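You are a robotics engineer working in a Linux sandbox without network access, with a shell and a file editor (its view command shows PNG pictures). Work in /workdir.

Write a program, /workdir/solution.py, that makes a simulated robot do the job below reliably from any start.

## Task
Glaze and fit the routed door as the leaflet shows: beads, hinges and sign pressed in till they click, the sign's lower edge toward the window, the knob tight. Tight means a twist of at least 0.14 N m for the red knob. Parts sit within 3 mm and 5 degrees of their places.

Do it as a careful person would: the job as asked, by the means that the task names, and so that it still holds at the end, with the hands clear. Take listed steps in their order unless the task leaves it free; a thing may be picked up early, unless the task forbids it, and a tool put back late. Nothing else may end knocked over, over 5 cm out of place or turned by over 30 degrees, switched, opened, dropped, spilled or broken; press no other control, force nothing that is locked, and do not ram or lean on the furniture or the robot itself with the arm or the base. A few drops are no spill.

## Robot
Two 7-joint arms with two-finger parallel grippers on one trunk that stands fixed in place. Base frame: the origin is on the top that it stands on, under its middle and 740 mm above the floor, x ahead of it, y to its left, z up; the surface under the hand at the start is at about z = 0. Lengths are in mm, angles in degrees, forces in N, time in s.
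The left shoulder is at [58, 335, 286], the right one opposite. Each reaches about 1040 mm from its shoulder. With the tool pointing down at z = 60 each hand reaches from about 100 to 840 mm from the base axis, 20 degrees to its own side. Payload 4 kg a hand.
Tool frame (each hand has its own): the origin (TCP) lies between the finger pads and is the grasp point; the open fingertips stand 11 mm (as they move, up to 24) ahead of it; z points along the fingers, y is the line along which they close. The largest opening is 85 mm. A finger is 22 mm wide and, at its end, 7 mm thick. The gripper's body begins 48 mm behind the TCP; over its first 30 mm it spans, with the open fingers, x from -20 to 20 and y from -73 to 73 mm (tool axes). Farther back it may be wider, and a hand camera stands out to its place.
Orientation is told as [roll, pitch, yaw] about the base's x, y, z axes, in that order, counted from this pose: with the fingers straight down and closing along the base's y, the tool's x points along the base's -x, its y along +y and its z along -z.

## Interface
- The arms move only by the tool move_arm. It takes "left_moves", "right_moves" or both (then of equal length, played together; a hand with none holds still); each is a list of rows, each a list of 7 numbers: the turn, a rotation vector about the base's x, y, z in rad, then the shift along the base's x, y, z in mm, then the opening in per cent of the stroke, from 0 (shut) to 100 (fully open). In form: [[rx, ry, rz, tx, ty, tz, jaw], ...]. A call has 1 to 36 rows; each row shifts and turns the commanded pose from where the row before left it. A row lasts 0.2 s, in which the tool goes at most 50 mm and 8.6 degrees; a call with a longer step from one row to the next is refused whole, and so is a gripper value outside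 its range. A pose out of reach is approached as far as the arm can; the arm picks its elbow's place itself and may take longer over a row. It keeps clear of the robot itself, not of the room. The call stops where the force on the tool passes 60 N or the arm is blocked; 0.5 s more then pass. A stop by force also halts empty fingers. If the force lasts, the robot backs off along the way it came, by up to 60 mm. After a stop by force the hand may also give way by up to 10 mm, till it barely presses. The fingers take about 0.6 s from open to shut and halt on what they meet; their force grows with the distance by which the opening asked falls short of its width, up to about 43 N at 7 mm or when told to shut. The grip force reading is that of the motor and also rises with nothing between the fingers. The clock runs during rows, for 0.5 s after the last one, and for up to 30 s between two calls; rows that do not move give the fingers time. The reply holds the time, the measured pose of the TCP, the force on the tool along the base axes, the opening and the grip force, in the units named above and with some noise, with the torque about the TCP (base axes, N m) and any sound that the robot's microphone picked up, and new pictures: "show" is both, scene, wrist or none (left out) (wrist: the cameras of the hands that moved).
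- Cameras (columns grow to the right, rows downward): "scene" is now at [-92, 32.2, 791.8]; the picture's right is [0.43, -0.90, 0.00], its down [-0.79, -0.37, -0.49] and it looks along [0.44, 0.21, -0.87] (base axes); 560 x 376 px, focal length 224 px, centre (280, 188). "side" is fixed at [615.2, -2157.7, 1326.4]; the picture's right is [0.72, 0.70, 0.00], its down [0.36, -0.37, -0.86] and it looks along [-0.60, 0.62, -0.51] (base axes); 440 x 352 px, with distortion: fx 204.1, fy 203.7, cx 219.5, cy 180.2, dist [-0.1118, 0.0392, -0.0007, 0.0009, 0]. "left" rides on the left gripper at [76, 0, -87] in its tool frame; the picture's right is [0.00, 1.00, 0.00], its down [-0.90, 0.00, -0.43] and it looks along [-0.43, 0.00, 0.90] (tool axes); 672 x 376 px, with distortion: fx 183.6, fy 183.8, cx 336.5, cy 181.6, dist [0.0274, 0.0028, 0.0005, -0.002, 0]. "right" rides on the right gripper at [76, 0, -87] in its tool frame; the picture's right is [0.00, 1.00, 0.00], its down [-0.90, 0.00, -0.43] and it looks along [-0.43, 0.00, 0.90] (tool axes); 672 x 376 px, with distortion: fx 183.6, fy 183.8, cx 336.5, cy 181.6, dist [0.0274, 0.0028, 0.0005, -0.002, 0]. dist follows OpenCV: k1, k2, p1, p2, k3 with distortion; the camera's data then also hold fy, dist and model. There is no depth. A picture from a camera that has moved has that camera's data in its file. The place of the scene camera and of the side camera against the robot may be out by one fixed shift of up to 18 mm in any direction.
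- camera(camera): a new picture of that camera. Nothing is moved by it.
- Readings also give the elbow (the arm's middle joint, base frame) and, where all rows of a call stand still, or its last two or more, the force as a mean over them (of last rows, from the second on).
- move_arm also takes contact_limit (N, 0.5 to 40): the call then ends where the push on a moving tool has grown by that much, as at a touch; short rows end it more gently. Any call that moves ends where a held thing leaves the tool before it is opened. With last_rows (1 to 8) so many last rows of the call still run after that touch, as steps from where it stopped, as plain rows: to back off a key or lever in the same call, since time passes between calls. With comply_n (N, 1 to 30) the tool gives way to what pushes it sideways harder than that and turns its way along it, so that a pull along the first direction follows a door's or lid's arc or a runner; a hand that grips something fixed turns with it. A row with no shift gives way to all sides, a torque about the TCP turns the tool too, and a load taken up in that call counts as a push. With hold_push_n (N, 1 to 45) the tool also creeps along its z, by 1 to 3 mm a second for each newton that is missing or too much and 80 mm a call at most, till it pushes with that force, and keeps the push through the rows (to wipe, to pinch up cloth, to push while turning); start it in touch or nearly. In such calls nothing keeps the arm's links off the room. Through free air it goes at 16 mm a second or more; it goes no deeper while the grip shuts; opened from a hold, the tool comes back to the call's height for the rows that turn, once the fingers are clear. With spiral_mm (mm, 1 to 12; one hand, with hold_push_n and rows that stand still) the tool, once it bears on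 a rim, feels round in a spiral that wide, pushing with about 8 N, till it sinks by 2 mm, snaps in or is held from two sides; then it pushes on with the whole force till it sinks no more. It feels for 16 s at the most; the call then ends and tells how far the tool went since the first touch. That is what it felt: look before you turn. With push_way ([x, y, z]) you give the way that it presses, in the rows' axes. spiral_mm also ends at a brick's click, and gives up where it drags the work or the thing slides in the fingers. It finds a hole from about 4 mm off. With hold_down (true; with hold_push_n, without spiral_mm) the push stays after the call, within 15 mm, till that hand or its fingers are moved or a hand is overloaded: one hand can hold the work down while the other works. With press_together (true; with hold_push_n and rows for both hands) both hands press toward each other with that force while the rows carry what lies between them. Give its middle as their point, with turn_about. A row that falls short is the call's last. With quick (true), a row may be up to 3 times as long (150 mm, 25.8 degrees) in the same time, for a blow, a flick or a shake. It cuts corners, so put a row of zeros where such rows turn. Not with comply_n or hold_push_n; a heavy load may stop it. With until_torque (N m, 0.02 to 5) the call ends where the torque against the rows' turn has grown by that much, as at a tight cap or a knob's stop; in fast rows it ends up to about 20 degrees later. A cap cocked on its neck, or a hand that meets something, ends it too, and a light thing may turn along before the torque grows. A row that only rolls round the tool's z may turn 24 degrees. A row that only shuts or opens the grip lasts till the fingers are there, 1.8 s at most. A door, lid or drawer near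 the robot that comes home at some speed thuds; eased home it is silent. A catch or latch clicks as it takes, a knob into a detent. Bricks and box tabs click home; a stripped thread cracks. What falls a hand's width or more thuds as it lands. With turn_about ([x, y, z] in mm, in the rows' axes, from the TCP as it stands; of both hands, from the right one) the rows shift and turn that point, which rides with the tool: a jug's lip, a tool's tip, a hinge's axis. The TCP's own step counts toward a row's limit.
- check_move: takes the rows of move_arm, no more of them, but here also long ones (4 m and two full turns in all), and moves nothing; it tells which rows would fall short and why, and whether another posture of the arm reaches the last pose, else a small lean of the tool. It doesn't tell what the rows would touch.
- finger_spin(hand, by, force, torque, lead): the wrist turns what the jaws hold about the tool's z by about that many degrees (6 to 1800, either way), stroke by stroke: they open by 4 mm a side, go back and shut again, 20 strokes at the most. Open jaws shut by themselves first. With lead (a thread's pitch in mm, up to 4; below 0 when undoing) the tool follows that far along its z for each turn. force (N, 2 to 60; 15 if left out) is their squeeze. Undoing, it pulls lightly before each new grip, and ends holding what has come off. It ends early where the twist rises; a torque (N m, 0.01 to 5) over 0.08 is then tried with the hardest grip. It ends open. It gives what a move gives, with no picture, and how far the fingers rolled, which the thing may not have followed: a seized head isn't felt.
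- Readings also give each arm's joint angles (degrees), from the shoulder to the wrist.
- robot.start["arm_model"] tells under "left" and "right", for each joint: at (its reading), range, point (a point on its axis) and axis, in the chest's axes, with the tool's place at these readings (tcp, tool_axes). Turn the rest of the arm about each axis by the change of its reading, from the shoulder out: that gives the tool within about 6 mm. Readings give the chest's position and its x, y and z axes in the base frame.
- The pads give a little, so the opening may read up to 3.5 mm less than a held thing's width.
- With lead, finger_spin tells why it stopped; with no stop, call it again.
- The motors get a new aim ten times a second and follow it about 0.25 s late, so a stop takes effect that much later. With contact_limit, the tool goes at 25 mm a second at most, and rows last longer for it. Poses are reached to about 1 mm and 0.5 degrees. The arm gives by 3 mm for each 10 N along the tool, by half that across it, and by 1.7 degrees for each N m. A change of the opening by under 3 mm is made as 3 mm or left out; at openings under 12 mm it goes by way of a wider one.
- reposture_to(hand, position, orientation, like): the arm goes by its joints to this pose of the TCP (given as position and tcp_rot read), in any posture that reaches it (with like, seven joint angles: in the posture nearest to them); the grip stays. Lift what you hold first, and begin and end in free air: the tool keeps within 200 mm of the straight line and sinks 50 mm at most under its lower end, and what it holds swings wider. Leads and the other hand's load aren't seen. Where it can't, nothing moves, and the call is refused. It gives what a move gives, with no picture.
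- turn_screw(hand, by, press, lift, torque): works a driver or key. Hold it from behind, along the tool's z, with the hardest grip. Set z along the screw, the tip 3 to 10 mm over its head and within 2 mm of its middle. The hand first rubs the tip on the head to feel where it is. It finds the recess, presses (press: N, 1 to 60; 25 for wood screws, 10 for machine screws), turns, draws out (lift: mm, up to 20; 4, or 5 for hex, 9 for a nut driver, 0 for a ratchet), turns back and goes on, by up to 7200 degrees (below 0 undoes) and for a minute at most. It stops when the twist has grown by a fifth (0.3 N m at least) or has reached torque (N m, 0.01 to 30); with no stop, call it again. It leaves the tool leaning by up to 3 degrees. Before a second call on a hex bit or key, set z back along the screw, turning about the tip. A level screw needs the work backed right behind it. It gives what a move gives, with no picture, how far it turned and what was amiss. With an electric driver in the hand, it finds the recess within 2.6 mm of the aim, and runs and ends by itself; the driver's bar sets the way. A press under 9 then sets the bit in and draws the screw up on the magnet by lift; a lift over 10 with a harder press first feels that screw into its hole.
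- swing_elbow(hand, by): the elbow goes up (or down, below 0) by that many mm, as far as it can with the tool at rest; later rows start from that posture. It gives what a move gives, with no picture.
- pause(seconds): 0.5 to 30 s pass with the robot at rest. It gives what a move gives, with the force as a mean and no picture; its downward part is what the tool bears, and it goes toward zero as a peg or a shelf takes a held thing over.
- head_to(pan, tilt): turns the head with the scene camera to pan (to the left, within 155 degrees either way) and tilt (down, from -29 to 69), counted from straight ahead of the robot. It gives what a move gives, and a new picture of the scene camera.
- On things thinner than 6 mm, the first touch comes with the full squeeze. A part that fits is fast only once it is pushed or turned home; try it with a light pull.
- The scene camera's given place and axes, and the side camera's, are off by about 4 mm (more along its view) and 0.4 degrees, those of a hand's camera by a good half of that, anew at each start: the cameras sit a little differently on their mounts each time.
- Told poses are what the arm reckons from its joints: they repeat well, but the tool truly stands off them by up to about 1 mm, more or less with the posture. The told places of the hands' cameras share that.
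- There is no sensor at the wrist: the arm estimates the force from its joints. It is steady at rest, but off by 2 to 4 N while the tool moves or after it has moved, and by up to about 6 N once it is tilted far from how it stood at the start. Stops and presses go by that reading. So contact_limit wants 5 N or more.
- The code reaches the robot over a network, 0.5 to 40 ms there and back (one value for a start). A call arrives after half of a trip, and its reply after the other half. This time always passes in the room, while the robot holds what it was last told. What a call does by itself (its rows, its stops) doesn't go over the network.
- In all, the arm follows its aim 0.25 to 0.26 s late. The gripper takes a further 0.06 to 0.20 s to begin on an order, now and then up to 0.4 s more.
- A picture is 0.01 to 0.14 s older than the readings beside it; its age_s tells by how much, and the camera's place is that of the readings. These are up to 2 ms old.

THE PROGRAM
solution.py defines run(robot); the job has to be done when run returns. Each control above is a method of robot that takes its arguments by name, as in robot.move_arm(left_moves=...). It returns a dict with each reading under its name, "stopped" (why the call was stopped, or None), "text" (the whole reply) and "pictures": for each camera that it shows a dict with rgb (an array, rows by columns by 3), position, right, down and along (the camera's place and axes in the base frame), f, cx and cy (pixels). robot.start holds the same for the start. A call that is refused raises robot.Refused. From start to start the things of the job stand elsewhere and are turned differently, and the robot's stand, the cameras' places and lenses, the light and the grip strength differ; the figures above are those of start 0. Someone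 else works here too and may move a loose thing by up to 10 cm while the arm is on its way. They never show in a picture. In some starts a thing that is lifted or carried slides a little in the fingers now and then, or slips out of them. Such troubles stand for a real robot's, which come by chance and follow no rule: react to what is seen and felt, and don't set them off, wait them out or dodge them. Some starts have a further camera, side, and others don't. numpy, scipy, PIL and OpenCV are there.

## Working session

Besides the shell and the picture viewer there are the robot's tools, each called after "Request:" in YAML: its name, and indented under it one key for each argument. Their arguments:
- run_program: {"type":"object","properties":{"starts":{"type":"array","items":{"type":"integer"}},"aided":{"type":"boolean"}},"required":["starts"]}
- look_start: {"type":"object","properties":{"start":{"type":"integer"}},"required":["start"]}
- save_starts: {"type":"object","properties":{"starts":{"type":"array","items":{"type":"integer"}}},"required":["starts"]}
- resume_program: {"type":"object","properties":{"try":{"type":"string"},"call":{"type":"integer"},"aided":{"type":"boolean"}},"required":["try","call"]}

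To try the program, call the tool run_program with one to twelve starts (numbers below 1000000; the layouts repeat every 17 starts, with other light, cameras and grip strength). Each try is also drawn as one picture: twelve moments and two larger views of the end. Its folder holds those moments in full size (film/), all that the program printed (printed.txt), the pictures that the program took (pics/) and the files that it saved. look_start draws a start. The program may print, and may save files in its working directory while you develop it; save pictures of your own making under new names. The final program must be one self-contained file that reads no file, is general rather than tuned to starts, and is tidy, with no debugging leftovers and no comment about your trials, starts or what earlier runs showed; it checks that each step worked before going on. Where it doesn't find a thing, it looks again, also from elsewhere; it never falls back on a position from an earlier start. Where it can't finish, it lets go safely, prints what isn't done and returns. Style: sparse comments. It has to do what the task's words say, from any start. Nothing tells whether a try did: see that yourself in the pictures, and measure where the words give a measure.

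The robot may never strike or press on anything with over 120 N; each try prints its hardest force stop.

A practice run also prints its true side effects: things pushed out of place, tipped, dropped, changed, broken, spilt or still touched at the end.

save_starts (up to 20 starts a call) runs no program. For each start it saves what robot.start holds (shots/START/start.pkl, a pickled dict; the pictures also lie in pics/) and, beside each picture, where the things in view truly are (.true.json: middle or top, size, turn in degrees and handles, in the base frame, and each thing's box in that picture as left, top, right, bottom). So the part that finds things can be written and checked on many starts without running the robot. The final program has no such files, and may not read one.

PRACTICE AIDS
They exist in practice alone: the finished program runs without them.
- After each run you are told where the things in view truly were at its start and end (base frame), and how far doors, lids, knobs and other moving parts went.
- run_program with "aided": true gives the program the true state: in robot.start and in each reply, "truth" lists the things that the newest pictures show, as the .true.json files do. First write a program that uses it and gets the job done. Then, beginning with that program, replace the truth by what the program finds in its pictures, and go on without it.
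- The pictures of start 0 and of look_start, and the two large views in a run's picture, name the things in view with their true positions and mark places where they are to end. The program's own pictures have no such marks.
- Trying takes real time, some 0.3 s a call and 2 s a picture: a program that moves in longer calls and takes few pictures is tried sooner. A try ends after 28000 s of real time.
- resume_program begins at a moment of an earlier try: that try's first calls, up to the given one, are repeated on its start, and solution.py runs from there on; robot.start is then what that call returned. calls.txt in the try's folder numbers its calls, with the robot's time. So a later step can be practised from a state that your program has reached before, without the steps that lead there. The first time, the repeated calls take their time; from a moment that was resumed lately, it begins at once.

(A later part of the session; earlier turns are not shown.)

View /workdir/v/a.png

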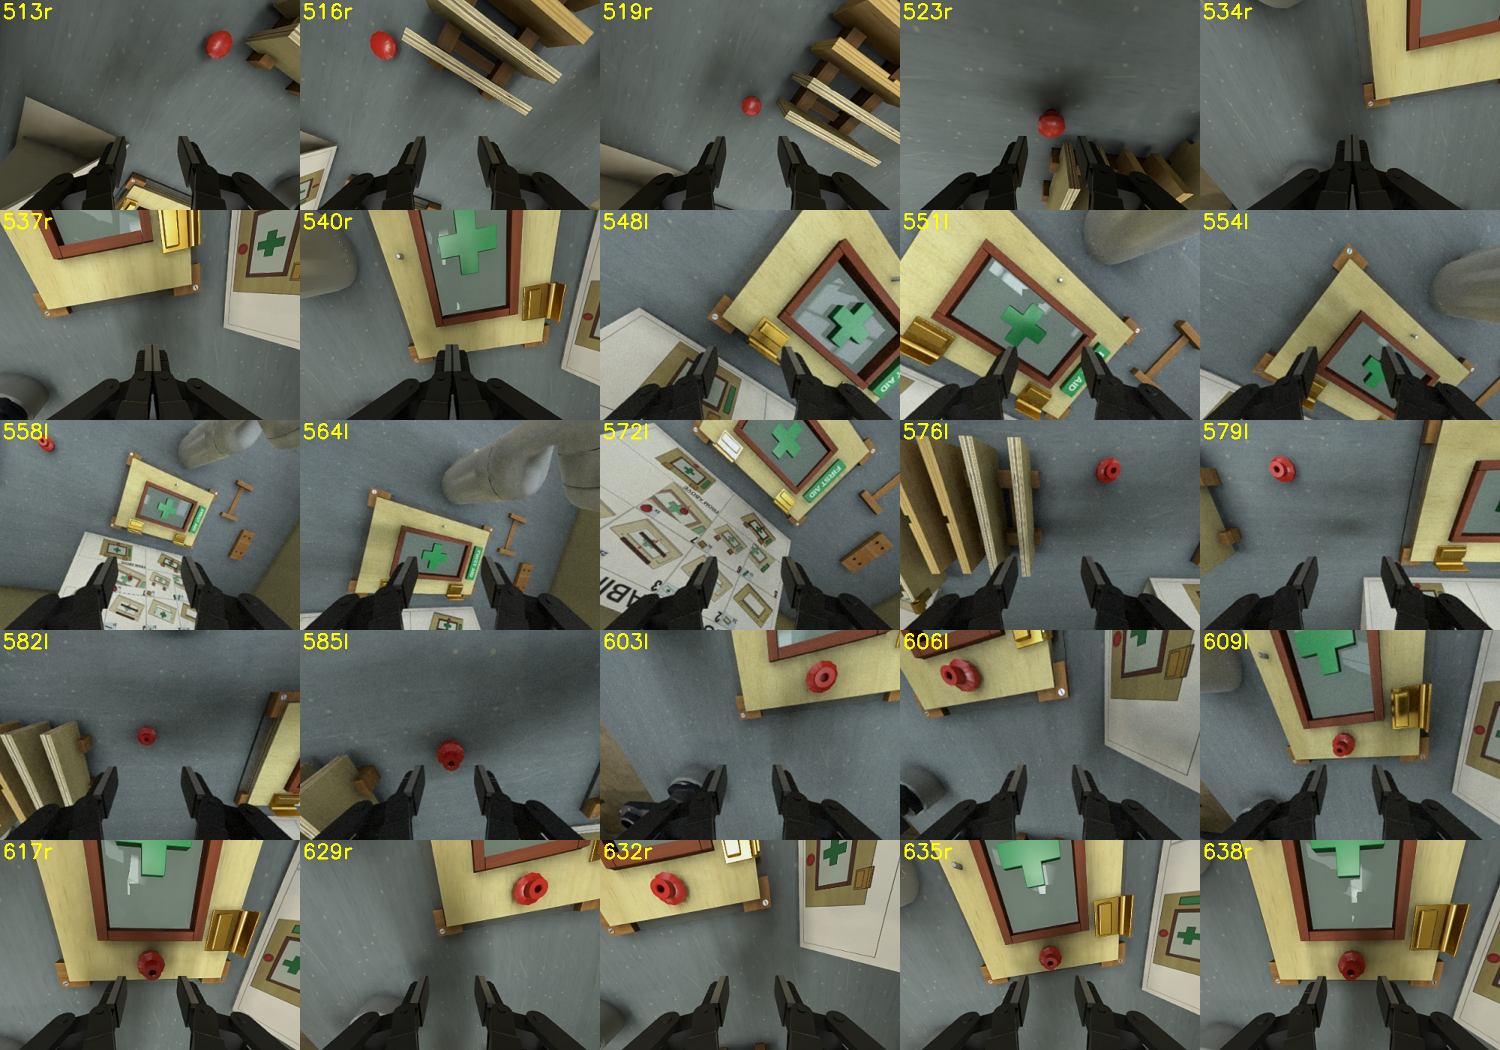

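```bash
cd /workdir && cat src/b_models.py
```

```text
# ---------------------------------------------------------------- the robot

DOWN = np.diag([-1.0, 1.0, -1.0, 1.0])
UPPER_ARM, FOREARM, WRIST = 421.0, 314.0, 310.0
STROKE = 85.0
PAD = 11.0
CAMERA = (76.0, 0.0, -87.0)
MAST = [box((-100, 40), (-55, 60), (0, 100)),
        np.vstack([box((-78, -22), (-28, 28), (100,)), box((-188, -132), (-28, 28), (800,))])]


def tip_reach(opening):
    return np.interp(opening, (0, 20, 38, 59, 72, 85), (24.2, 24.2, 22.8, 19.3, 15.8, 11.0))


@functools.lru_cache(None)
def gripper(opening):
    """Fingertips, fingers, links, palm, wrist and what stands out from it, in the tool frame."""
    tip, y = tip_reach(opening), opening / 2
    finger = [box((-PAD, PAD), (y, y + 7), (tip - 7, tip)),
              box((-PAD, PAD), (y, y + 13), (tip - 43, tip - 7)),
              np.vstack([box((-14, 14), (y, y + 33), (tip - 44,)), box((-19, 19), (5, 65 + y / 5), (-78, -98))])]
    return Shape([s * (1, side, 1) for s in finger for side in (1, -1)] + [
        box((-20, 20), (-42, 42), (-100, -57)),
        lathe((42, -100), (48, -WRIST - 45), sides=6),
        box((40, 100), (-15, 15), (-125, -82)),
        box((-56, -30), (-16, 16), (-125, -80)),
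        box((40, 86), (-46, 46), (-182, -155))], step=25)


@functools.lru_cache(None)
def fingers(opening):
    return Shape(gripper(opening).solids[:7], step=8)


# ---------------------------------------------------------------- the door
# Its frame: origin on the bench under its middle, x toward the hinges, y toward the sign.

FACE = 24.0
GLASS_TOP = 16.0
REBATE = (58.0, 95.0)
POCKET = (50.8, 13.8)
POCKET_Y = 123.0
HOLES = [(79.0, y, FACE) for y in (-99.0, -71.0, 71.0, 99.0)]
STUD_X = -79.0
PITCH = 1.0
WORK_AREA = ((-420, 400), (-555, 640))

DOOR = Shape([box((-114, 114), (-164, 164), (0, 6)), box((-100, 100), (-150, 150), (0, GLASS_TOP)),
              box((STUD_X - 3, STUD_X + 3), (-3, 3), (FACE, 36))]
             + [box((s * 58, s * 100), (-150, 150), (0, FACE)) for s in (1, -1)]
             + [box((-100, 100), (s * 95, s * 150), (0, FACE)) for s in (1, -1)]
             + [box((s * 75, s * 114), (t * 125, t * 164), (0, 20)) for s in (1, -1) for t in (1, -1)], step=100)
LEAFLET = Shape([np.vstack([box((0, 193), (-210, 210), (0,)), box((134,), (-210, 210), (265,))])], step=15)
PAGE = Shape([np.vstack([box((0, 1), (-210, 210), (0,)), box((134,), (-210, 210), (265,))])], step=10)


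# ---------------------------------------------------------------- the parts

# A grip is the tool's pose in the part's frame; it fits if the part can be put into its place with it.
Grip = collections.namedtuple('Grip', 'tool width cost fits')


def pinches(seat, width, pitches, offsets=(0,), fits=False):
    """Grips across the y of a frame, with the fingertips no deeper than its origin."""
    return [Grip(seat @ shift(offset, 0, PAD * abs(np.sin(np.radians(pitch)))) @ turn('y', pitch) @ turn('z', flip)
                 @ shift(z=tip_reach(width)) @ DOWN, width, (pitch / 10) ** 2 + fits * abs(offset) / 8, fits)
            for pitch in pitches for offset in offsets for flip in (0, 180)]


def clasps(middle, width, pitches, depth, fits=False):
    """Grips across y from all round a point, with the fingertips past it."""
    return [Grip(shift(*middle) @ turn('y', pitch) @ turn('z', flip) @ shift(z=tip_reach(width) - depth) @ DOWN,
                 width, 8 - depth + fits * (pitch / 8) ** 2, fits) for pitch in pitches for flip in (0, 180)]


def bar(length, width):
    """A chart pattern for a strip with nothing of its colour round it."""
    x, y = length / 2, width / 2
    return [(-x, x, -y, y, 1), (-x, x, y + 6, y + 14, -0.2), (-x, x, -y - 14, -y - 6, -0.2),
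            (x + 8, x + 24, -y, y, -0.3), (-x - 24, -x - 8, -y, y, -0.3)]


class Kind:
    """A sort of part: its look, the ways it can lie (the right way up first), and how it can be held."""

    def __init__(self, name, colour, solids, pattern, yaws, spins, rests, twins, grips, unseen=(), rim=FACE,
                 proud=1.5, snaps=True, drops=()):
        self.name, self.colour, self.pattern, self.yaws, self.spins = name, colour, pattern, yaws, spins
        self.rests, self.twins, self.grips = rests, twins, grips
        self.rim = rim          # the highest level that it has to clear on its way in
        self.proud = proud      # how high it stands in its place before it is driven home
        self.snaps = snaps
        # Ways to lay it down, each led by a cost; from some it tips over into a better rest.
        self.drops = [(cost, turn('y', pitch)) for pitch, cost in drops] or [(20 * n, T) for n, T in enumerate(rests)]
        self.shape = Shape(solids, step=2.5)
        self.body = Shape(solids + list(unseen), step=12)
        self.middle = self.shape.cloud.mean(0)
        self.touches = pinches(shift(*self.summit(np.eye(4), (0, 0, 0))), 0, LEANS)

    def summit(self, T, point=None):
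        """Where it is met from above, over a point of its own: its middle unless told otherwise."""
        point = self.middle if point is None else np.array(point)
        depth = self.shape.hit(point + 100 * T[2, :3], point[None])[0]
        return apply(T, point) + (0, 0, 100 * (1 - depth))

    def foot(self, T):
        return apply(T, self.body.corners)[:, 2].min()

    def resting(self, T, level):
        return shift(z=level - self.foot(T)) @ T

    def tilt(self, T, rest):
        """How far it lies from a rest."""
        return min(angle((T @ twin)[2, :3], rest[2, :3]) for twin in self.twins)

    def lies_at(self, T, place):
        if self is KNOB:        # on its stud, only its head is seen well
            x, y, z = apply(inv(place) @ T, (0, 0, HEAD))
            return np.hypot(x, y) < 8 and z > HEAD - 4
        x, y, z = (inv(place) @ T)[:3, 3]
        twist = min(apart(T @ twin, place)[1] for twin in (FLIPS if self in BEADS else self.twins))
        if self in BEADS:
            x /= 4      # its ends are hard to see there
        return np.hypot(x, y) < 3 and z < self.proud + 2 and twist < 4


LEVEL = np.eye(4)
LEANS = (0, -6, 6, -12, 12, -18, 18)
STEEP = LEANS + (-26, 26, -35, 35)
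HALF_TURN = range(0, 180, 6)
FULL_TURN = range(0, 360, 30)
FLIPS = [LEVEL] + [turn(axis, 180) for axis in 'zxy']
ROLLS = [turn('x', roll) for roll in (0, 90, -90, 180)]


def bead(name, length, offsets, rim):
    return Kind(name, 'brown', [box((-length / 2, length / 2), (-5.5, 5.5), (-8.5, 8.5))], bar(length, 11), HALF_TURN,
                (0,), ROLLS, FLIPS[:2],
                pinches(shift(z=2), 11, LEANS, (0, -16, 16) + offsets, fits=True)
                + [g for roll in ROLLS[1:3] for g in pinches(roll @ shift(z=-3.5), 17, STEEP, offsets)]
                + pinches(ROLLS[3] @ shift(z=2), 11, LEANS, (0,) + offsets[:2]), rim=rim, proud=2.0)


PANE = Kind('pane', 'green', [box((-33, 33), (-11, 11), (3, 15)), box((-11, 11), (-33, 33), (3, 15))],
            [(-33, 33, -11, 11, 0.5), (-11, 11, -33, 33, 0.5)]
            + [(x - 8, x + 8, y - 8, y + 8, -0.25) for x in (-27, 27) for y in (-27, 27)], range(0, 90, 10), (0,),
            [LEVEL], FLIPS[:2],
            [g for yaw in (0, 90) for g in pinches(shift(z=4.5) @ turn('z', yaw), 66, LEANS + (-24, 24), fits=True)],
            unseen=[box((-57, 57), (-94, 94), (0, 3))], proud=0.0, snaps=False)
GLASS = Shape(PANE.body.solids[2:], step=4)
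LONG_BEAD = bead('long bead', 189, (-36, 36, -56, 56), FACE)
SHORT_BEAD = bead('short bead', 92, (-34, 34), 33.0)
BEADS = (LONG_BEAD, SHORT_BEAD)
GRAIN = (-6, -6, 1, 5, 4, 8)     # how much lighter a bead's side is 1 to 6 mm above its middle than below
SIGN = Kind('sign', 'green', [box((-49.8, 49.8), (-12.8, 12.8), (-5.8, 5.8))], bar(100, 20), HALF_TURN, (0,),
            ROLLS, [LEVEL],
            pinches(shift(z=-0.5), 26, LEANS, (0, -16, 16, -34, 34), fits=True)
            + [g for roll in ROLLS[1:3] for g in pinches(roll @ shift(z=3), 12, STEEP, (0, -36, 36))]
            + pinches(ROLLS[3] @ shift(z=-3.5), 26, STEEP, (0, -36, 36)))
LETTERS = np.array([[c == '#' for c in row] for row in (
    '..########...##..##########...########..##########........####.....###.##########...',
    '..###........##..###....###...###..........###...........######....###.####....###..',
    '..########...##..#########.....#######.....###..........########...###.####....###..',
    '..###........##..###...###..........###....###.........##########..###.####...####..',
    '..###........##..###....###...########.....###.........###....###..###..#########...')], float)
HINGE = Kind('hinge', 'brass',
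             [box((-10.9, 23.5), (-23.8, 23.8), (0, 3)), box((-6.8, 6.8), (-19.8, 19.8), (3, 10.4)),
              apply(shift(23.5, 0, 5.2) @ turn('x', 90), lathe((4.2, -23.8), (4.2, 23.8), sides=8)),
              box((23.8, 26), (-23.8, 23.8), (5.2, 23.6))],
             [(-16, 16, -16, 16, 1.3), (-44, 44, -44, 44, -0.6)], (0,), FULL_TURN,
             [turn('y', pitch) for pitch in (24.8, -50, 95, 204)], [LEVEL],
             pinches(shift(z=4), 40, (0, -6, 6, -12, 12, -16, 16), fits=True)
             + [g for depth in (3, 8) for g in clasps((9, 0, 5), 48, range(0, 360, 12), depth)]
             + [g._replace(cost=g.cost + 10) for y, z, roll in ((0, 13, 0), (-14, 21, 90), (14, 21, -90))
                for g in pinches(shift(24.9, y, z) @ turn('x', roll) @ turn('z', 90), 2.2, STEEP)],
             unseen=[lathe((3.6, 0), (3.6, -8), (1.5, -10.5), sides=6) + (0, y, 0) for y in (-14, 14)], proud=9.0,
             drops=((24.8, 0), (45, 6), (5, 6), (70, 12), (-50, 20), (-60, 26), (105, 24), (120, 26), (204, 60)))
HEAD = 22.2     # from the knob's foot to the middle of its head
KNOB = Kind('knob', 'red',
            [lathe((8.6, 0), (8.6, 16)), lathe((9, 15), (16.1, 17.2), (16.1, 27.2), (12.2, 30.3), (1, 31))],
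            [(-10, 10, -10, 10, 1.2), (-32, 32, -32, 32, -0.6)], (0,), FULL_TURN,
            [LEVEL, turn('y', 66), turn('y', 175)], [turn('z', yaw) for yaw in range(0, 360, 30)],
            clasps((0, 0, HEAD), 32, (0, -10, 10, -20, 20), 8, fits=True)
            + clasps((0, 0, HEAD), 32, range(30, 181, 15), 6), rim=36.0, proud=6.4, snaps=False,
            drops=((0, 0), (66, 20), (90, 24), (175, 60)))

STEPS = [(PANE, [shift(z=13)]),
         (LONG_BEAD, [shift(s * 52.2, 0, 24.5) @ turn('z', s * 90) for s in (1, -1)]),
         (SHORT_BEAD, [shift(0, s * 89.2, 24.5) @ turn('z', 90 + s * 90) for s in (1, -1)]),
         (SIGN, [shift(0, POCKET_Y, 26.8)]),
         (HINGE, [shift(77.7, y, FACE) for y in (85, -85)]),
         (KNOB, [shift(STUD_X, 0, FACE)])]
```

```bash
cd /workdir && cat src/c_vision.py
```

```text
# ---------------------------------------------------------------- seeing

def filled(mask):
    out = np.zeros(mask.shape, np.uint8)
    cv2.drawContours(out, cv2.findContours(mask.astype(np.uint8), cv2.RETR_EXTERNAL, cv2.CHAIN_APPROX_SIMPLE)[0],
                     -1, 1, -1)
    return out


def grown(mask, pixels):
    return cv2.dilate(mask.astype(np.uint8), np.ones((2 * pixels + 1,) * 2, np.uint8)) > 0


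def disc(pixels):
    return cv2.getStructuringElement(cv2.MORPH_ELLIPSE, (pixels, pixels))


def matted(mask, rgb):
    """The mask with the blurred pixels round it that are more of its colour than of what lies beyond."""
    def mean(where):
        weight = np.dstack([where.astype(np.float32)] * 3)
        return cv2.blur(rgb * weight, (9, 9)) / (cv2.blur(weight, (9, 9)) + 1e-6)

    rgb = rgb.astype(np.float32)
    inner, outer = mean(mask), mean(~grown(mask, 2))
    return (mask > 0) | grown(mask, 1) & (((rgb - 0.45 * inner - 0.55 * outer) * (inner - outer)).sum(2) > 0)


def hsv(rgb):
    h, s, v = cv2.split(cv2.cvtColor(cv2.GaussianBlur(rgb.astype(np.float32) / 255, (0, 0), 0.6), cv2.COLOR_RGB2HSV))
    return np.where(h > 300, h - 360, h), s, v


def white_balance(rgb):
    """Gains that bring the bench to a set grey."""
    _, s, v = hsv(rgb)
    bench = (s < 0.27) & (v > 0.2) & (v < 0.56)
    return np.array([100, 106, 107]) / np.median(rgb[bench], axis=0) if bench.mean() > 0.02 else np.ones(3)


def colour_masks(rgb):
    h, s, v = hsv(rgb)
    lit = v > 0.07
    masks = dict(
        green=filled((h > 100) & (h < 165) & (s > np.interp(v, (0.35, 0.55, 0.8), (0.27, 0.21, 0.17))) & lit),
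        red=filled((h > -15) & (h < 9) & (s > 0.3) & lit),
        brown=(h >= 8) & (h < 24) & (s > 0.36) & lit,
        brass=(h > 26) & (h < 95) & (s > np.select([h < 34.5, h < 50], [0.8, 0.54], 0.6)) & lit,
        gleam=(v > 0.8) | ((h > 36) & (h < 75) & (s > 0.3) & (v > 0.5)),
        glare=(v > 0.85) & (s < 0.2),
        shade=(v < 0.22) & (s < 0.66),
        pale=(h > 38) & (h < 130) & (s > np.interp(h, (48, 58), (0.18, 0.05))) & (s < 0.55) & (v > 0.55),
        white=filled((s < 0.2) & (v > np.where(rgb[..., 0] > 0.97 * rgb[..., 2], 0.62, 0.8))),
        wall=(h > 30) & (h < 75) & (s > 0.25) & (v < 0.62),
        thing=((s > 0.3) & (v > 0.13)) | (v > 0.8))
    for name in ('green', 'red', 'brown'):
        masks[name] = matted(masks[name], rgb)
    return {name: m.astype(np.uint8) for name, m in masks.items()}


def brass_mask(masks, on_door):
    """Brass with its highlights; on the door only those that are not like its wood."""
    brass = masks['brass'] & ~(masks['shade'] & on_door)
    core = cv2.morphologyEx(brass, cv2.MORPH_OPEN, disc(3))
    core |= masks['glare'] & grown(core, 20)
    return filled(brass | masks['gleam'] & (cv2.morphologyEx(core, cv2.MORPH_CLOSE, disc(15)) | ~on_door))


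def sample(image, uv, how=cv2.INTER_LINEAR):
    """Image values at an array of pixel positions; zero outside."""
    flat = np.clip(uv, -9, 9999).astype(np.float32).reshape(-1, 2)
    n = len(flat)
    flat = np.vstack([flat, np.zeros((-n % 256 + 256, 2), np.float32)]).reshape(-1, 256, 2)
    values = cv2.remap(image, flat, None, how)
    return values.reshape(-1, *image.shape[2:])[:n].reshape(*uv.shape[:-1], *image.shape[2:])


class View:
    """An undistorted picture of a hand's camera."""

    def __init__(self, hand, picture, tool, opening):
        self.hand, self.tool = hand, tool
        self.focal = np.array([picture['f'], picture.get('fy', picture['f'])])
        self.centre = np.array([picture['cx'], picture['cy']])
        K = np.vstack([np.c_[np.diag(self.focal), self.centre], (0, 0, 1)])
        size = picture['rgb'].shape[1::-1]
        mx, my = cv2.initUndistortRectifyMap(K, np.array(picture.get('dist', np.zeros(5)), float), None, K, size,
                                             cv2.CV_32FC1)
        self.rgb = cv2.remap(picture['rgb'], mx, my, cv2.INTER_CUBIC)
        if hand.gains is None:
            hand.gains = white_balance(self.rgb[:size[1] // 2])
        self.masks = colour_masks(self.rgb * hand.gains)
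        self.burnt = self.rgb[..., :2].min(2) > 225
        self.told = shift(*picture['position'])
        axes = np.array([picture['right'], picture['down'], picture['along']]).T
        self.told[:3, :3] = Rotation.from_matrix(axes).as_matrix()
        self.seen = (mx > 2) & (mx < size[0] - 3) & (my > 2) & (my < size[1] - 3)
        self.hide(fingers(round(opening)), tool, 3)

    @property
    def pose(self):
        return self.told @ self.hand.mount

    def pixels(self, points):
        c = apply(inv(self.pose), points)
        return np.where(c[..., 2:] > 5, c[..., :2] / np.maximum(c[..., 2:], 5) * self.focal + self.centre, -99)

    def drawn(self, shape, T):
        mask = np.zeros(self.seen.shape, np.uint8)
        T = inv(self.pose) @ T
        for corners in shape.solids:
            c = apply(T, corners)
            front, back = c[c[:, 2] >= 5][:, None], c[c[:, 2] < 5][None]
            if len(front):
                cut = front + (back - front) * (front[..., 2:] - 5) / (front[..., 2:] - back[..., 2:])
                c = np.concatenate([front, cut], axis=1).reshape(-1, 3)
                uv = (c[:, :2] / c[:, 2:] * self.focal + self.centre) * 16
                cv2.fillConvexPoly(mask, cv2.convexHull(uv.round().astype(np.int32)), 1, cv2.LINE_8, 4)
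        return mask > 0

    def hide(self, shape, T, pixels):
        self.seen &= ~grown(self.drawn(shape, T), pixels)

    def sees(self, uv):
        return sample(self.seen.view(np.uint8), uv, cv2.INTER_NEAREST) > 0

    def shows(self, colour, uv):
        return sample(self.masks[colour], uv, cv2.INTER_NEAREST) > 0

    def profiles(self, points, dirs, outward, reach):
        """Lines of pixels across model edges, from inside to outside, for those that are in sight."""
        uv = self.pixels(points)
        along = unit(self.pixels(points + 0.2 * dirs) - uv)
        across = along[:, ::-1] * (1, -1)
        across *= np.sign(((self.pixels(points + 0.2 * outward) - uv) * across).sum(1))[:, None]
        steps = np.arange(-reach - 3, reach + 3.01, 0.25)
        lines = uv[:, None] + across[:, None] * steps[:, None]
        k = np.flatnonzero(self.sees(lines).all(1))
        strips = lines[k] + along[k, None] * np.array([-1, 0, 1])[:, None, None, None]
        return k, uv[k], across[k], steps, strips


def peak(strength, allowed):
    """Per row, the sub-sample index of the highest allowed local maximum, and its height."""
    a, b, c = strength[:, :-2], strength[:, 1:-1], strength[:, 2:]
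    height = np.where((b >= a) & (b > c) & allowed[..., 1:-1], b, 0)
    i, j = np.arange(len(b)), height.argmax(1)
    return j + 1 + 0.5 * (a - c)[i, j] / np.minimum((a - 2 * b + c)[i, j], -1e-6), height[i, j]


def outline_edges(view, shape, colour, T, reach):
    """Where the silhouette of a shape of this colour lies in the picture."""
    points, dirs, outward, square = shape.outline(apply(inv(T), view.pose[:3, 3]))
    R = T[:3, :3].T
    k, uv, across, steps, strips = view.profiles(apply(T, points), dirs @ R, outward @ R, reach)
    inside = np.cumsum(view.shows(colour, strips).mean(0), axis=1)
    step = (2 * inside[:, 12:-12] - inside[:, :-24] - inside[:, 24:]) / 12
    best = (step - 0.15 * np.abs(steps[12:-12]) / reach).argmax(1)
    rough = steps[12:-12][best]
    rgb = sample(view.rgb.astype(np.float32), strips, cv2.INTER_CUBIC).mean(0)
    index, height = peak(np.linalg.norm(rgb[:, 4:] - rgb[:, :-4], axis=2), np.abs(steps[2:-2] - rough[:, None]) < 1.3)
    sharp = height > 6
    offset = np.where(sharp, steps[2] + 0.25 * index, rough)
    weight = np.where(sharp, 1, 0.3) * np.clip(square[k] / 0.25, 0.2, 1)
    good = step[np.arange(len(k)), best] > 0.5
    return points[k][good], (uv + across * offset[:, None])[good], across[good], weight[good]


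def contrast_edges(view, T, reach, points, dirs, outward):
    """The strongest change of colour near each of these edge samples."""
    R = T[:3, :3].T
    k, uv, across, steps, strips = view.profiles(apply(T, points), dirs @ R, outward @ R, reach)
    rgb = sample(view.rgb.astype(np.float32), strips, cv2.INTER_CUBIC).mean(0)
    index, height = peak(np.linalg.norm(rgb[:, 4:] - rgb[:, :-4], axis=2), np.abs(steps[2:-2]) <= reach)
    return points[k], uv + across * (steps[2] + 0.25 * index)[:, None], across, np.clip(height / 20, 0, 1) ** 2


def part_edges(kind, view, T, reach):
    found = outline_edges(view, kind.shape, kind.colour, T, reach)
    if reach > 2 or kind is KNOB:
        return found
    *inner, weight = contrast_edges(view, T, reach, *kind.shape.creases(apply(inv(T), view.pose[:3, 3])))
    return tuple(map(np.concatenate, zip(found, (*inner, 0.3 * weight))))


def door_rim():
    rows = []
    for (hx, hy), y, side in (((100, 150), 0, 1), (REBATE, 0, -1), (POCKET, POCKET_Y, -1)):
        for s in (-1, 1):
            rows += [((s * hx, y + t, FACE), (0, 1, 0), (s * side, 0, 0)) for t in np.arange(4 - hy, hy - 3, 5)]
            rows += [((t, y + s * hy, FACE), (1, 0, 0), (0, s * side, 0)) for t in np.arange(4 - hx, hx - 3, 5)]
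    return np.array(rows, float).transpose(1, 0, 2)


DOOR_RIM = door_rim()


def door_edges(view, T, reach):
    """Where the door's light face ends in the picture."""
    points, dirs, outward = DOOR_RIM
    R = T[:3, :3].T
    k, uv, across, steps, strips = view.profiles(apply(T, points), dirs @ R, outward @ R, reach)
    light = sample(view.rgb[..., :2].mean(2, dtype=np.float32), strips, cv2.INTER_CUBIC).mean(0)
    index, height = peak(light[:, :-4] - light[:, 4:], np.abs(steps[2:-2]) <= reach)
    good = (height > 10) & (light[:, :8].mean(1) > 100)
    offset = steps[2] + 0.25 * index
    return points[k][good], (uv + across * offset[:, None])[good], across[good], np.clip(height[good] / 30, 0, 1)


def pixel_slopes(view, T, points, uv, across):
    """Edge errors in pixels, and their slopes for small motions of the model and of the camera."""
    M = inv(view.pose) @ T
    c = apply(M, points)
    flat = c[:, :2] / c[:, 2:]
    error = ((flat * view.focal + view.centre - uv) * across).sum(1)
    g = across * view.focal
    g = np.c_[g, -(g * flat).sum(1)] / c[:, 2:]
    own = g @ M[:3, :3]
    return error, np.c_[own, np.cross(points, own)], -np.c_[g, np.cross(c, g)]


def nudged(T, step):
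    return T @ shift(*step[:3]) @ spin(step[3:])


def offset_of(T):
    return np.r_[T[:3, 3], rotvec(T)]


def firmness(mm, degrees, frame=np.eye(4)):
    """Weights that tie a pose to a guess, given its spread along and about the axes of a frame."""
    R = frame[:3, :3].T
    return np.diag(1 / np.r_[mm * np.ones(3), np.radians(degrees) * np.ones(3)]) @ np.kron(np.eye(2), R)


def fitted(edges, T, views, tie, reaches, calibrate=None):
    """Move a pose (and a hand's camera mount) until its edges lie on those in the views; also tells the misfit."""
    guess, errors = T, np.zeros(0)
    mount_tie = firmness(3.0, 0.3) if calibrate else firmness(1e-4, 1e-5)
    for reach in reaches:
        found = [edges(view, T, reach) for view in views]
        for _ in range(3):
            errors, own, mount = map(np.concatenate, zip(*(pixel_slopes(v, T, *f[:3]) for v, f in zip(views, found))))
            weight = np.concatenate([f[3] for f in found]) / (1 + (errors / (0.3 * reach)) ** 2)
            weight = np.sqrt(weight) / 0.5
            A = np.vstack([np.c_[own, mount] * weight[:, None], np.c_[tie, 0 * tie], np.c_[0 * tie, mount_tie]])
            b = np.r_[errors * weight, tie @ offset_of(inv(guess) @ T),
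                      mount_tie @ offset_of(calibrate.mount) if calibrate else np.zeros(6)]
            step = np.linalg.lstsq(A, -b, rcond=None)[0]
            T = nudged(T, step[:6])
            if calibrate:
                calibrate.mount = nudged(calibrate.mount, step[6:])
    return T, (np.median(np.abs(errors)) if len(errors) > 12 else np.inf)


def overlap(shape, colour, T, views, pixels=4):
    """How well the shape's silhouettes cover that colour around them, from 0 to 1."""
    both = either = 0
    for view in views:
        drawn = view.drawn(shape, T)
        shown = (view.masks[colour] > 0) & grown(drawn, pixels)
        both += np.count_nonzero(drawn & shown & view.seen)
        either += np.count_nonzero((drawn | shown) & view.seen)
        if colour == 'brass':       # where the picture is burnt out, it can't be told from wood
            both += 0.7 * np.count_nonzero(drawn & ~shown & view.burnt & view.seen)
    return both / max(either, 30)


class Chart:
    """A level grid on which the views are laid together."""

    def __init__(self, frame, xs, ys, cell):
        self.frame, self.cell = frame, cell
        self.grid = np.stack(np.meshgrid(np.arange(*xs, cell), np.arange(*ys, cell), 0, indexing='ij'), -1)[:, :, 0]

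    def evidence(self, views, colour, height):
        """The share of the views that show this colour at each cell, and how many see the cell."""
        points = apply(self.frame, self.grid + (0, 0, height))
        shown = count = 0
        for view in views:
            uv = view.pixels(points)
            seen = view.sees(uv) / np.linalg.norm(points - view.pose[:3, 3], axis=-1) ** 2
            shown, count = shown + seen * view.shows(colour, uv), count + seen
        return (shown / np.maximum(count, 1e-12)).astype(np.float32), count > 0

    def kernel(self, pattern, yaw):
        n = int(max(np.abs(p[:4]).max() for p in pattern) * 1.42 / self.cell) + 1
        u = np.arange(-n, n + 1) * self.cell
        c, s = np.cos(np.radians(yaw)), np.sin(np.radians(yaw))
        x, y = u[:, None] * c + u * s, u * c - u[:, None] * s
        patches = [((x >= x0) & (x <= x1) & (y >= y0) & (y <= y1), w) for x0, x1, y0, y1, w in pattern]
        return sum(m * w / max(m.sum(), 1) for m, w in patches).astype(np.float32)

    def matches(self, views, colour, heights, pattern, yaws, least, spacing):
        """Scores and poses where a pattern of weighted rectangles fits the colour, best first."""
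        options, scores = list(itertools.product(heights, yaws)), []
        for height in heights:
            evidence = self.evidence(views, colour, height)[0]
            scores += [cv2.filter2D(evidence, -1, self.kernel(pattern, yaw), borderType=cv2.BORDER_CONSTANT)
                       for yaw in yaws]
        best, which = np.max(scores, axis=0), np.argmax(scores, axis=0)
        found = []
        while best.max() > least and len(found) < 6:
            at = np.unravel_index(best.argmax(), best.shape)
            height, yaw = options[which[at]]
            found.append((best[at], self.frame @ shift(*self.grid[at][:2], height) @ turn('z', yaw)))
            best[np.linalg.norm(self.grid - self.grid[at], axis=-1) < spacing] = -1
        return found


def refitted(kind, T, views, tie, reaches=(5, 3, 2, 1.5)):
    return fitted(functools.partial(part_edges, kind), T, views, tie, reaches)[0]


def likeness(kind, T, views):
    return overlap(kind.shape, kind.colour, T, views)


def glass_contrast(T, views):
    weights = [contrast_edges(view, T, 2, *GLASS.outline(apply(inv(T), view.pose[:3, 3]))[:3])[3] for view in views]
    return np.concatenate(weights + [[0]]).mean()


def legibility(T, views):
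    """How well the sign's letters show on its face at this pose; zero if that face isn't seen."""
    rows, columns = np.indices(LETTERS.shape)
    points = apply(T, np.stack([columns - 41.5, 4.0 - 2 * rows, np.full(rows.shape, 5.8)], -1))
    scores = []
    for view in views:
        uv = view.pixels(points)
        seen = view.sees(uv)
        if seen.sum() > 100 and unit(view.pose[:3, 3] - T[:3, 3]) @ T[:3, 2] > 0.25:
            light = sample(view.rgb[..., 0].astype(np.float32), uv)[seen]
            scores.append(np.corrcoef(light, LETTERS[seen])[0, 1] - 0.25 if light.std() > 4 else -0.25)
    return np.mean(scores) if scores else 0.0


def grain(T, views):
    """Above zero if a bead's grain shows that its top is on top at this pose."""
    score = 0.0
    for view in views:
        facing = unit(apply(inv(T), view.pose[:3, 3]))[1]
        upper = box(range(-40, 41, 4), (5.5 * np.sign(facing),), range(1, 7))
        uv = view.pixels(apply(T, [upper, upper * (1, 1, -1)]))
        light = np.log(sample(view.rgb[..., 0].astype(np.float32), uv).clip(1)) * view.sees(uv).all(0)
        score += facing ** 2 * (light[0] - light[1]).reshape(-1, 6).mean(0) @ GRAIN
    return score


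def settled(kind, T, views):
    """The part refitted as lying squarely on the bench or the door, if it nearly does."""
    for level, rest in itertools.product((0.0, FACE), kind.rests):
        if abs(kind.foot(T) - level) < 4 and kind.tilt(T, rest) < (20 if kind in BEADS else 7):
            up = min((twin[:3, :3] @ rest[2, :3] for twin in kind.twins), key=lambda up: angle(up, T[2, :3]))
            flat = kind.resting(placed(inv(leaning(T[:3, :3] @ up)) @ T, T[:3, 3]), level)
            flat = refitted(kind, flat, views, firmness((3, 3, 0.01), (0.01, 0.01, 3), inv(flat)), (3, 2, 1.5))
            if likeness(kind, flat, views) > likeness(kind, T, views) - 0.025:
                return flat
    return T


def best_fit(kind, guesses, views):
    for count, reaches in ((8, (7, 4)), (1, (4, 3, 2, 1.5))):
        guesses = [refitted(kind, T, views, firmness(8, 10), reaches) for T in guesses]
        guesses = sorted(guesses, key=lambda T: -likeness(kind, T, views))[:count]
    return guesses[0]


def recognised(kind, views, near, expected=()):
    """The pose of a part of this kind that lies near a point, or None."""
    chart = Chart(shift(*near[:2]), (-170, 170), (-170, 170), 2.5)
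    spots = chart.matches(views, kind.colour, (6, 14, 22, 32, 42), kind.pattern, kind.yaws, 0.45, 22)
    spots = [T for _, T in sorted(spots, key=lambda s: np.linalg.norm(s[1][:2, 3] - near[:2]) / 300 - s[0])[:3]]
    for first in spots:
        guesses = [spot @ turn('z', yaw) @ rest @ shift(*-kind.middle)
                   for spot in spots if np.linalg.norm((spot - first)[:2, 3]) < 40
                   for rest in kind.rests for yaw in kind.spins]
        T = best_fit(kind, guesses + list(expected), views)
        if kind is HINGE and 0.6 < likeness(kind, T, views) < 0.88:     # it may lean on something or stand on end
            tumbled = [shift(*apply(T, kind.middle)) @ spin(tumble) @ turn('x', 20) @ shift(*-kind.middle)
                       for tumble in Rotation.create_group('I').as_rotvec()]
            T = best_fit(kind, [T] + tumbled, views)
        T = settled(kind, T, views)
        if likeness(kind, T, views) > 0.78 and overlap(kind.shape, kind.colour, T, views, 12) > 0.65:
            if kind is PANE:
                return max(T, T @ turn('z', 90), key=lambda T: glass_contrast(T, views))
            if kind is SIGN:
                return max((T @ flip for flip in FLIPS), key=lambda T: legibility(T, views))
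            if kind in BEADS:
                return max(T, T @ ROLLS[3], key=lambda T: grain(T, views) + 0.6 * T[2, 2])
            return T
    return None
```

```bash
cd /workdir && cat off.py t48.py dev.py mk.sh; cat body.py
```

```text
import glob, pickle, sys, types, time
exec(''.join(open(f).read() for f in sorted(glob.glob('src/*.py'))))
np.set_printoptions(precision=2, suppress=True, linewidth=170)
class FH:
    def __init__(s, side): s.side=side; s.mount=np.eye(4); s.gains=None
def loadv(d, nos=None, mounts=True):
    H={s:FH(s) for s in ('left','right')}; out=[]
    for f in sorted(glob.glob(d+'/v[0-9]*.pkl')):
        no=int(f[-7:-4])
        if nos is not None and no not in nos: continue
        r=pickle.load(open(f,'rb')); H[r['side']].gains=r.get('gains',H[r['side']].gains); v=View(H[r['side']],r['pic'],r['tool'],r['opening']); v.no=no; v.truth=r['truth']; v.rec=r; out.append(v)
        if mounts: H[r['side']].mount=r['mount']
    return out
def mosaic(views, frame, xs, ys, cell, z=0):
    ch=Chart(frame,xs,ys,cell); P=apply(frame,ch.grid+(0,0,z)); best=np.zeros(P.shape[:2]); im=np.zeros(P.shape,np.uint8)
    for v in views:
        uv=v.pixels(P); w=v.sees(uv)/np.linalg.norm(P-v.pose[:3,3],axis=-1); m=w>best
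        im[m]=sample(v.rgb,uv)[m]; best=np.maximum(best,w)
    return im[::-1,::-1,::-1].copy()
def overlay(v, items, sc=2, crop=None):
    im=v.rgb[...,::-1].copy(); im[~v.seen]=(im[~v.seen]*.6+(40,0,0)).astype(np.uint8)
    im=cv2.resize(im,None,fx=sc,fy=sc,interpolation=cv2.INTER_CUBIC); allp=[]
    for shape,T in items:
        pts=shape.outline(apply(inv(T),v.pose[:3,3]))[0] if isinstance(shape,Shape) else shape
        for p in (v.pixels(apply(T,pts))+.5)*sc-.5:
            cv2.circle(im,tuple(np.clip(p,-99,9999).round().astype(int)),1,(255,0,255),-1); allp.append(p)
    if crop:
        allp=np.array(allp); allp=allp[(allp>0).all(1)&(allp<im.shape[1::-1]).all(1)]
        c=np.clip(((allp.min(0)+allp.max(0))/2).astype(int)-crop*sc//2,0,np.array(im.shape[1::-1])-crop*sc); im=im[c[1]:c[1]+crop*sc,c[0]:c[0]+crop*sc]
    cv2.putText(im,str(getattr(v,'no','')),(3,14),0,.5,(255,255,255)); return im
from mont import mont
ML=shift(4.18,-1.11,3.49)@spin(np.radians((.18,-.16,-.22))); MR=shift(-.31,.07,-2.39)@spin(np.radians((-.25,.05,0)))
def oldv(files,hand,opening=0):
    out=[]
    for f in files:
        d=pickle.load(open(f,'rb')); T=shift(*d['p']); T[:3,:3]=d['R']; v=View(hand,d['pic'],T,opening); v.no=f[-6:-4]; out.append(v)
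    return out
def wire(v,S,T,sc=5,crop=100):
    eye=apply(inv(T),v.pose[:3,3]); ray=unit(eye-S.points)
    vis=(((ray*S.normals1).sum(1)>0)|((ray*S.normals2).sum(1)>0))&(S.hit(eye,S.points)>.997)
    return overlay(v,[(S.points[vis],T)],sc,crop)
def startviews(s):
    st=pickle.load(open(f'shots/{s}/start.pkl','rb')); st.setdefault('text',''); rb=types.SimpleNamespace(start=st); out=[]
    for side in ('left','right'):
        h=Hand(rb,side); v=View(h,st['pictures'][side],h.pose,h.opening); v.no=f'{s}{side[0]}'; out.append(v)
    return out
def things(s):
    import json; out={}
    for f in glob.glob(f'shots/{s}/pics/*.true.json'):
        for t in json.load(open(f))['things']: out[(t['name'],tuple(t['centre']))]=t
    return list(out.values())

KINDS={k.name:k for k,_ in STEPS}
def offset_deg(T): return np.r_[T[:3,3],np.degrees(rotvec(T))]
def marked(v):
    if v.rec.get('door') is not None:
        off=~grown(v.drawn(DOOR,v.rec['door']),2); v.masks['brass']=filled(v.masks['brass']|(v.masks['gleam']&off))
    return v
from off import *
import json,re
S=pickle.load(open('runs/043_start99/state7.pkl','rb'))
H={s:FH(s) for s in ('left','right')}
for s,d in zip(('left','right'),S['hands']): H[s].mount=d['mount']; H[s].gains=d['gains']
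r0=pickle.load(open('runs/043_start99/v001.pkl','rb')); p=r0['pic']
C=shift(*p['position']); C[:3,:3]=np.array([p['right'],p['down'],p['along']]).T; CT=inv(r0['tool'])@C
door=S['door']; todo=[(k,t) for k,ts in STEPS for t in ts]
job=types.SimpleNamespace(room=types.SimpleNamespace(leaflets=S['leaflets'],parts=todo[:7],door=door),kind=HINGE)
def load(n,opening=62):
    f=glob.glob(f'runs/042_start99/pics/{n:03d}_*.png')[0]; p=json.load(open(f[:-3]+'json')); p['rgb']=cv2.imread(f)[...,::-1].copy()
    C=shift(*p['position']); C[:3,:3]=np.array([p['right'],p['down'],p['along']]).T
    v=View(H['left' if 'left' in f else 'right'],p,C@inv(CT),opening); v.no=n; Job.mark(job,v); return v
nos=sorted(int(re.search(r'pics/(\d+)_',f).group(1)) for f in glob.glob('runs/042_start99/pics/*_[lr]*.png'))
if __name__=='__main__':
    print([h.gains for h in H.values()])
    point=np.array([349,192,34.])
    for tri in ((642,645,648),(652,656,659),(672,675,678),(731,734,737),(1004,1007,1010),(1030,1033,1036),(1131,1134,1137)):
        vs=[load(n) for n in tri]; T=recognised(HINGE,vs,point)
        print(tri, None if T is None else (offset_deg(inv(door)@T), [round(likeness(HINGE,T,[v]),2) for v in vs], [round(HINGE.tilt(T,r)) for r in HINGE.rests]))
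        if T is not None and tri[0]==731: T0=T
    pickle.dump(T0,open('v/T0.pkl','wb'))
    for n in (642,645,648,652,656,659,672,675,678,748,1022,1067,1140):
        print(n, round(likeness(HINGE,T0,[load(n)]),2))


import pickle as _pk, time as _tm
_count = [0]; _now = [0.0]
def _picture(self):
    reply = self.call(self.still(1), show='wrist')
    _count[0] += 1
    _pk.dump(dict(pic=reply['pictures'][self.side], side=self.side, tool=self.pose, opening=self.opening, truth=reply.get('truth'), mount=self.mount, gains=self.gains,
                  load=self.load and (self.load.kind.name, self.load.pose), door=_job[0].room and _job[0].room.door), open(f'v{_count[0]:03d}.pkl', 'wb'))
    v = View(self, reply['pictures'][self.side], self.pose, self.opening); v.no = _count[0]
    return v
Hand.picture = _picture
np.set_printoptions(precision=2, suppress=True, linewidth=200)
_log = open('trace.txt', 'w'); _calls = [0]; _job = [None]
def trace(*a):
    print(f'[{_calls[0]} {_now[0]:.0f}s cpu{_tm.process_time():.0f} w{(_tm.time() - _t0) / 60:.0f}]', *[f'{x:.2f}' if isinstance(x, float) else x for x in a], file=_log, flush=True)
def offset_deg(T):
    return np.r_[T[:3, 3], np.degrees(rotvec(T))]
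_note = Hand.note
_t0 = _tm.time(); _bad = [0]
def _note2(self, reply, rows=None):
    _now[0] = reply.get('time_s', 0); _calls[0] += 1
    for l in reply['text'].splitlines():
        if not l.startswith(('left_', 'right_', 'left joints', 'right joints', 'chest', 'head', 'time_s', 'stopped in row', 'stops so', 'fingers rolled', 'strokes', 'left hand out of', 'right hand out of', 'hardest press')): trace('   >>', l[:200])
    if _tm.time() - _t0 > 4500 or _bad[0] > 200: trace('GUARD'); raise SystemExit('dev guard')
    return _note(self, reply, rows)
Hand.note = _note2
_cf = Hand.can_follow
def _cf2(self, poses):
    self.checked = 'refused'; ok = _cf(self, poses); _calls[0] += 1
    _bad[0] += not ok
    if _bad[0] > 200: trace('GUARD'); raise SystemExit('dev guard')
    if not ok: trace('   check', self.side, poses[-1][:3, 3], 'lean', lean(poses[-1]), self.checked[:300].replace('\n', ' | '))
    return ok
Hand.can_follow = _cf2
_init = Job.__init__
def _init2(self, robot):
    _job[0] = self; _init(self, robot); _calls[0] = 0
Job.__init__ = _init2
_cal = Job.calibrate
def _cal2(self, hand):
    _cal(self, hand); r = self.room
    trace('calibrated', hand.side, offset_deg(hand.mount), 'door', offset_deg(r.door), 'leaflets', [offset_deg(inv(r.door) @ T)[[0, 1, 5]] for T in r.leaflets], 'walls', [round(d - n @ r.door[:3, 3]) for n, d in r.walls])
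Job.calibrate = _cal2
_fit = Job.fit
def _fit2(self, kind, target):
    n = len(self.room.parts); r = self.room
    _pk.dump(dict(start={k: v for k, v in _start[0].items() if k != 'pictures'}, time=_now[0], n=n, count=_count[0], door=r.door, leaflets=r.leaflets, walls=r.walls, tops=r.relief.tops, frame=r.chart.frame,
                  hands=[dict(mount=h.mount, gains=h.gains, jaw=h.jaw, parked=h.parked, aim=h.aim) for h in self.hands],
                  views=[(v.no, np.packbits(v.seen)) for v in self.views]), open(f'state{n}.pkl', 'wb'))
    trace('STEP', n, kind.name)
    return _fit(self, kind, target)
Job.fit = _fit2
_start = [None]; _run = run
def run(robot):
    _start[0] = robot.start
    _run(robot); trace('END')
def restore(robot, folder, n):
    s = _pk.load(open(f'/workdir/runs/{folder}/state{n}.pkl', 'rb')); _start[0] = robot.start = {**s['start'], **robot.start}
    job = Job(robot); _count[0] = 500
    for h, d in zip(job.hands, s['hands']): h.__dict__.update(d)
    for no, seen in s['views']:
        r = _pk.load(open(f'/workdir/runs/{folder}/v{no:03d}.pkl', 'rb')); v = View(job.hands[r['side'] == 'right'], r['pic'], r['tool'], r['opening']); v.no = no
        v.seen = np.unpackbits(seen)[:v.seen.size].reshape(v.seen.shape) > 0; job.views.append(v)
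    room = job.room = Room(s['frame'], job.views[:2], [h.shoulder for h in job.hands]); room.door, room.leaflets, room.walls = s['door'], s['leaflets'], s['walls']
    room.relief = Relief(room.chart, job.views[:2], job.views[:2], room.known()); room.relief.tops = s["tops"]; room.relief.halo = 30 - 5 * cv2.distanceTransform((s["tops"] < 60).astype(np.uint8), cv2.DIST_L2, 3).clip(0, 6)
    todo = [(kind, target) for kind, targets in STEPS for target in targets]; room.parts = todo[:n]; job.kind = todo[n][0]
    for v in job.views: job.mark(v)
    return job, todo[n:]
_travel = Job.travel
def _travel2(self, hand, goal):
    _travel(self, hand, goal)
    if abs(hand.joints[2]) > 60: trace('   joints', hand.side, hand.pose[:3, 3].round(), hand.joints.round())
Job.travel = _travel2
#!/bin/bash
# mk.sh [extra files]: build solution.py
cat src/*.py "$@" > solution.py && python3 -m py_compile solution.py
python3 lint.py
def run(robot):
    job, todo = restore(robot, '041_start2001', 3)
    for h in job.hands: h.read(robot.start); h.aim = h.pose; h.jaw = 100 * h.opening / 85
    L, R = job.hands; R.jaw = 0.0; L.parked = True; R.parked = False
    job.room.door = shift(249.3, 210.5) @ turn('z', heading(job.room.door[:2, 0]))
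    part = shift(253, 298, 42) @ turn('z', 180)
    grip = min((g for g in SHORT_BEAD.grips if g.fits), key=lambda g: min(sum(apart(part @ t @ g.tool, R.pose)) for t in SHORT_BEAD.twins))
    R.load = Load(SHORT_BEAD, grip, inv(grip.tool), False)
    t = Job.travel
    def travel(self, hand, goal):
        t(self, hand, goal); trace('went', hand.side, goal[:3, 3])
    Job.travel = travel
    job.views = []
    job.fit(*todo[0]); job.finish(); trace('END')
```

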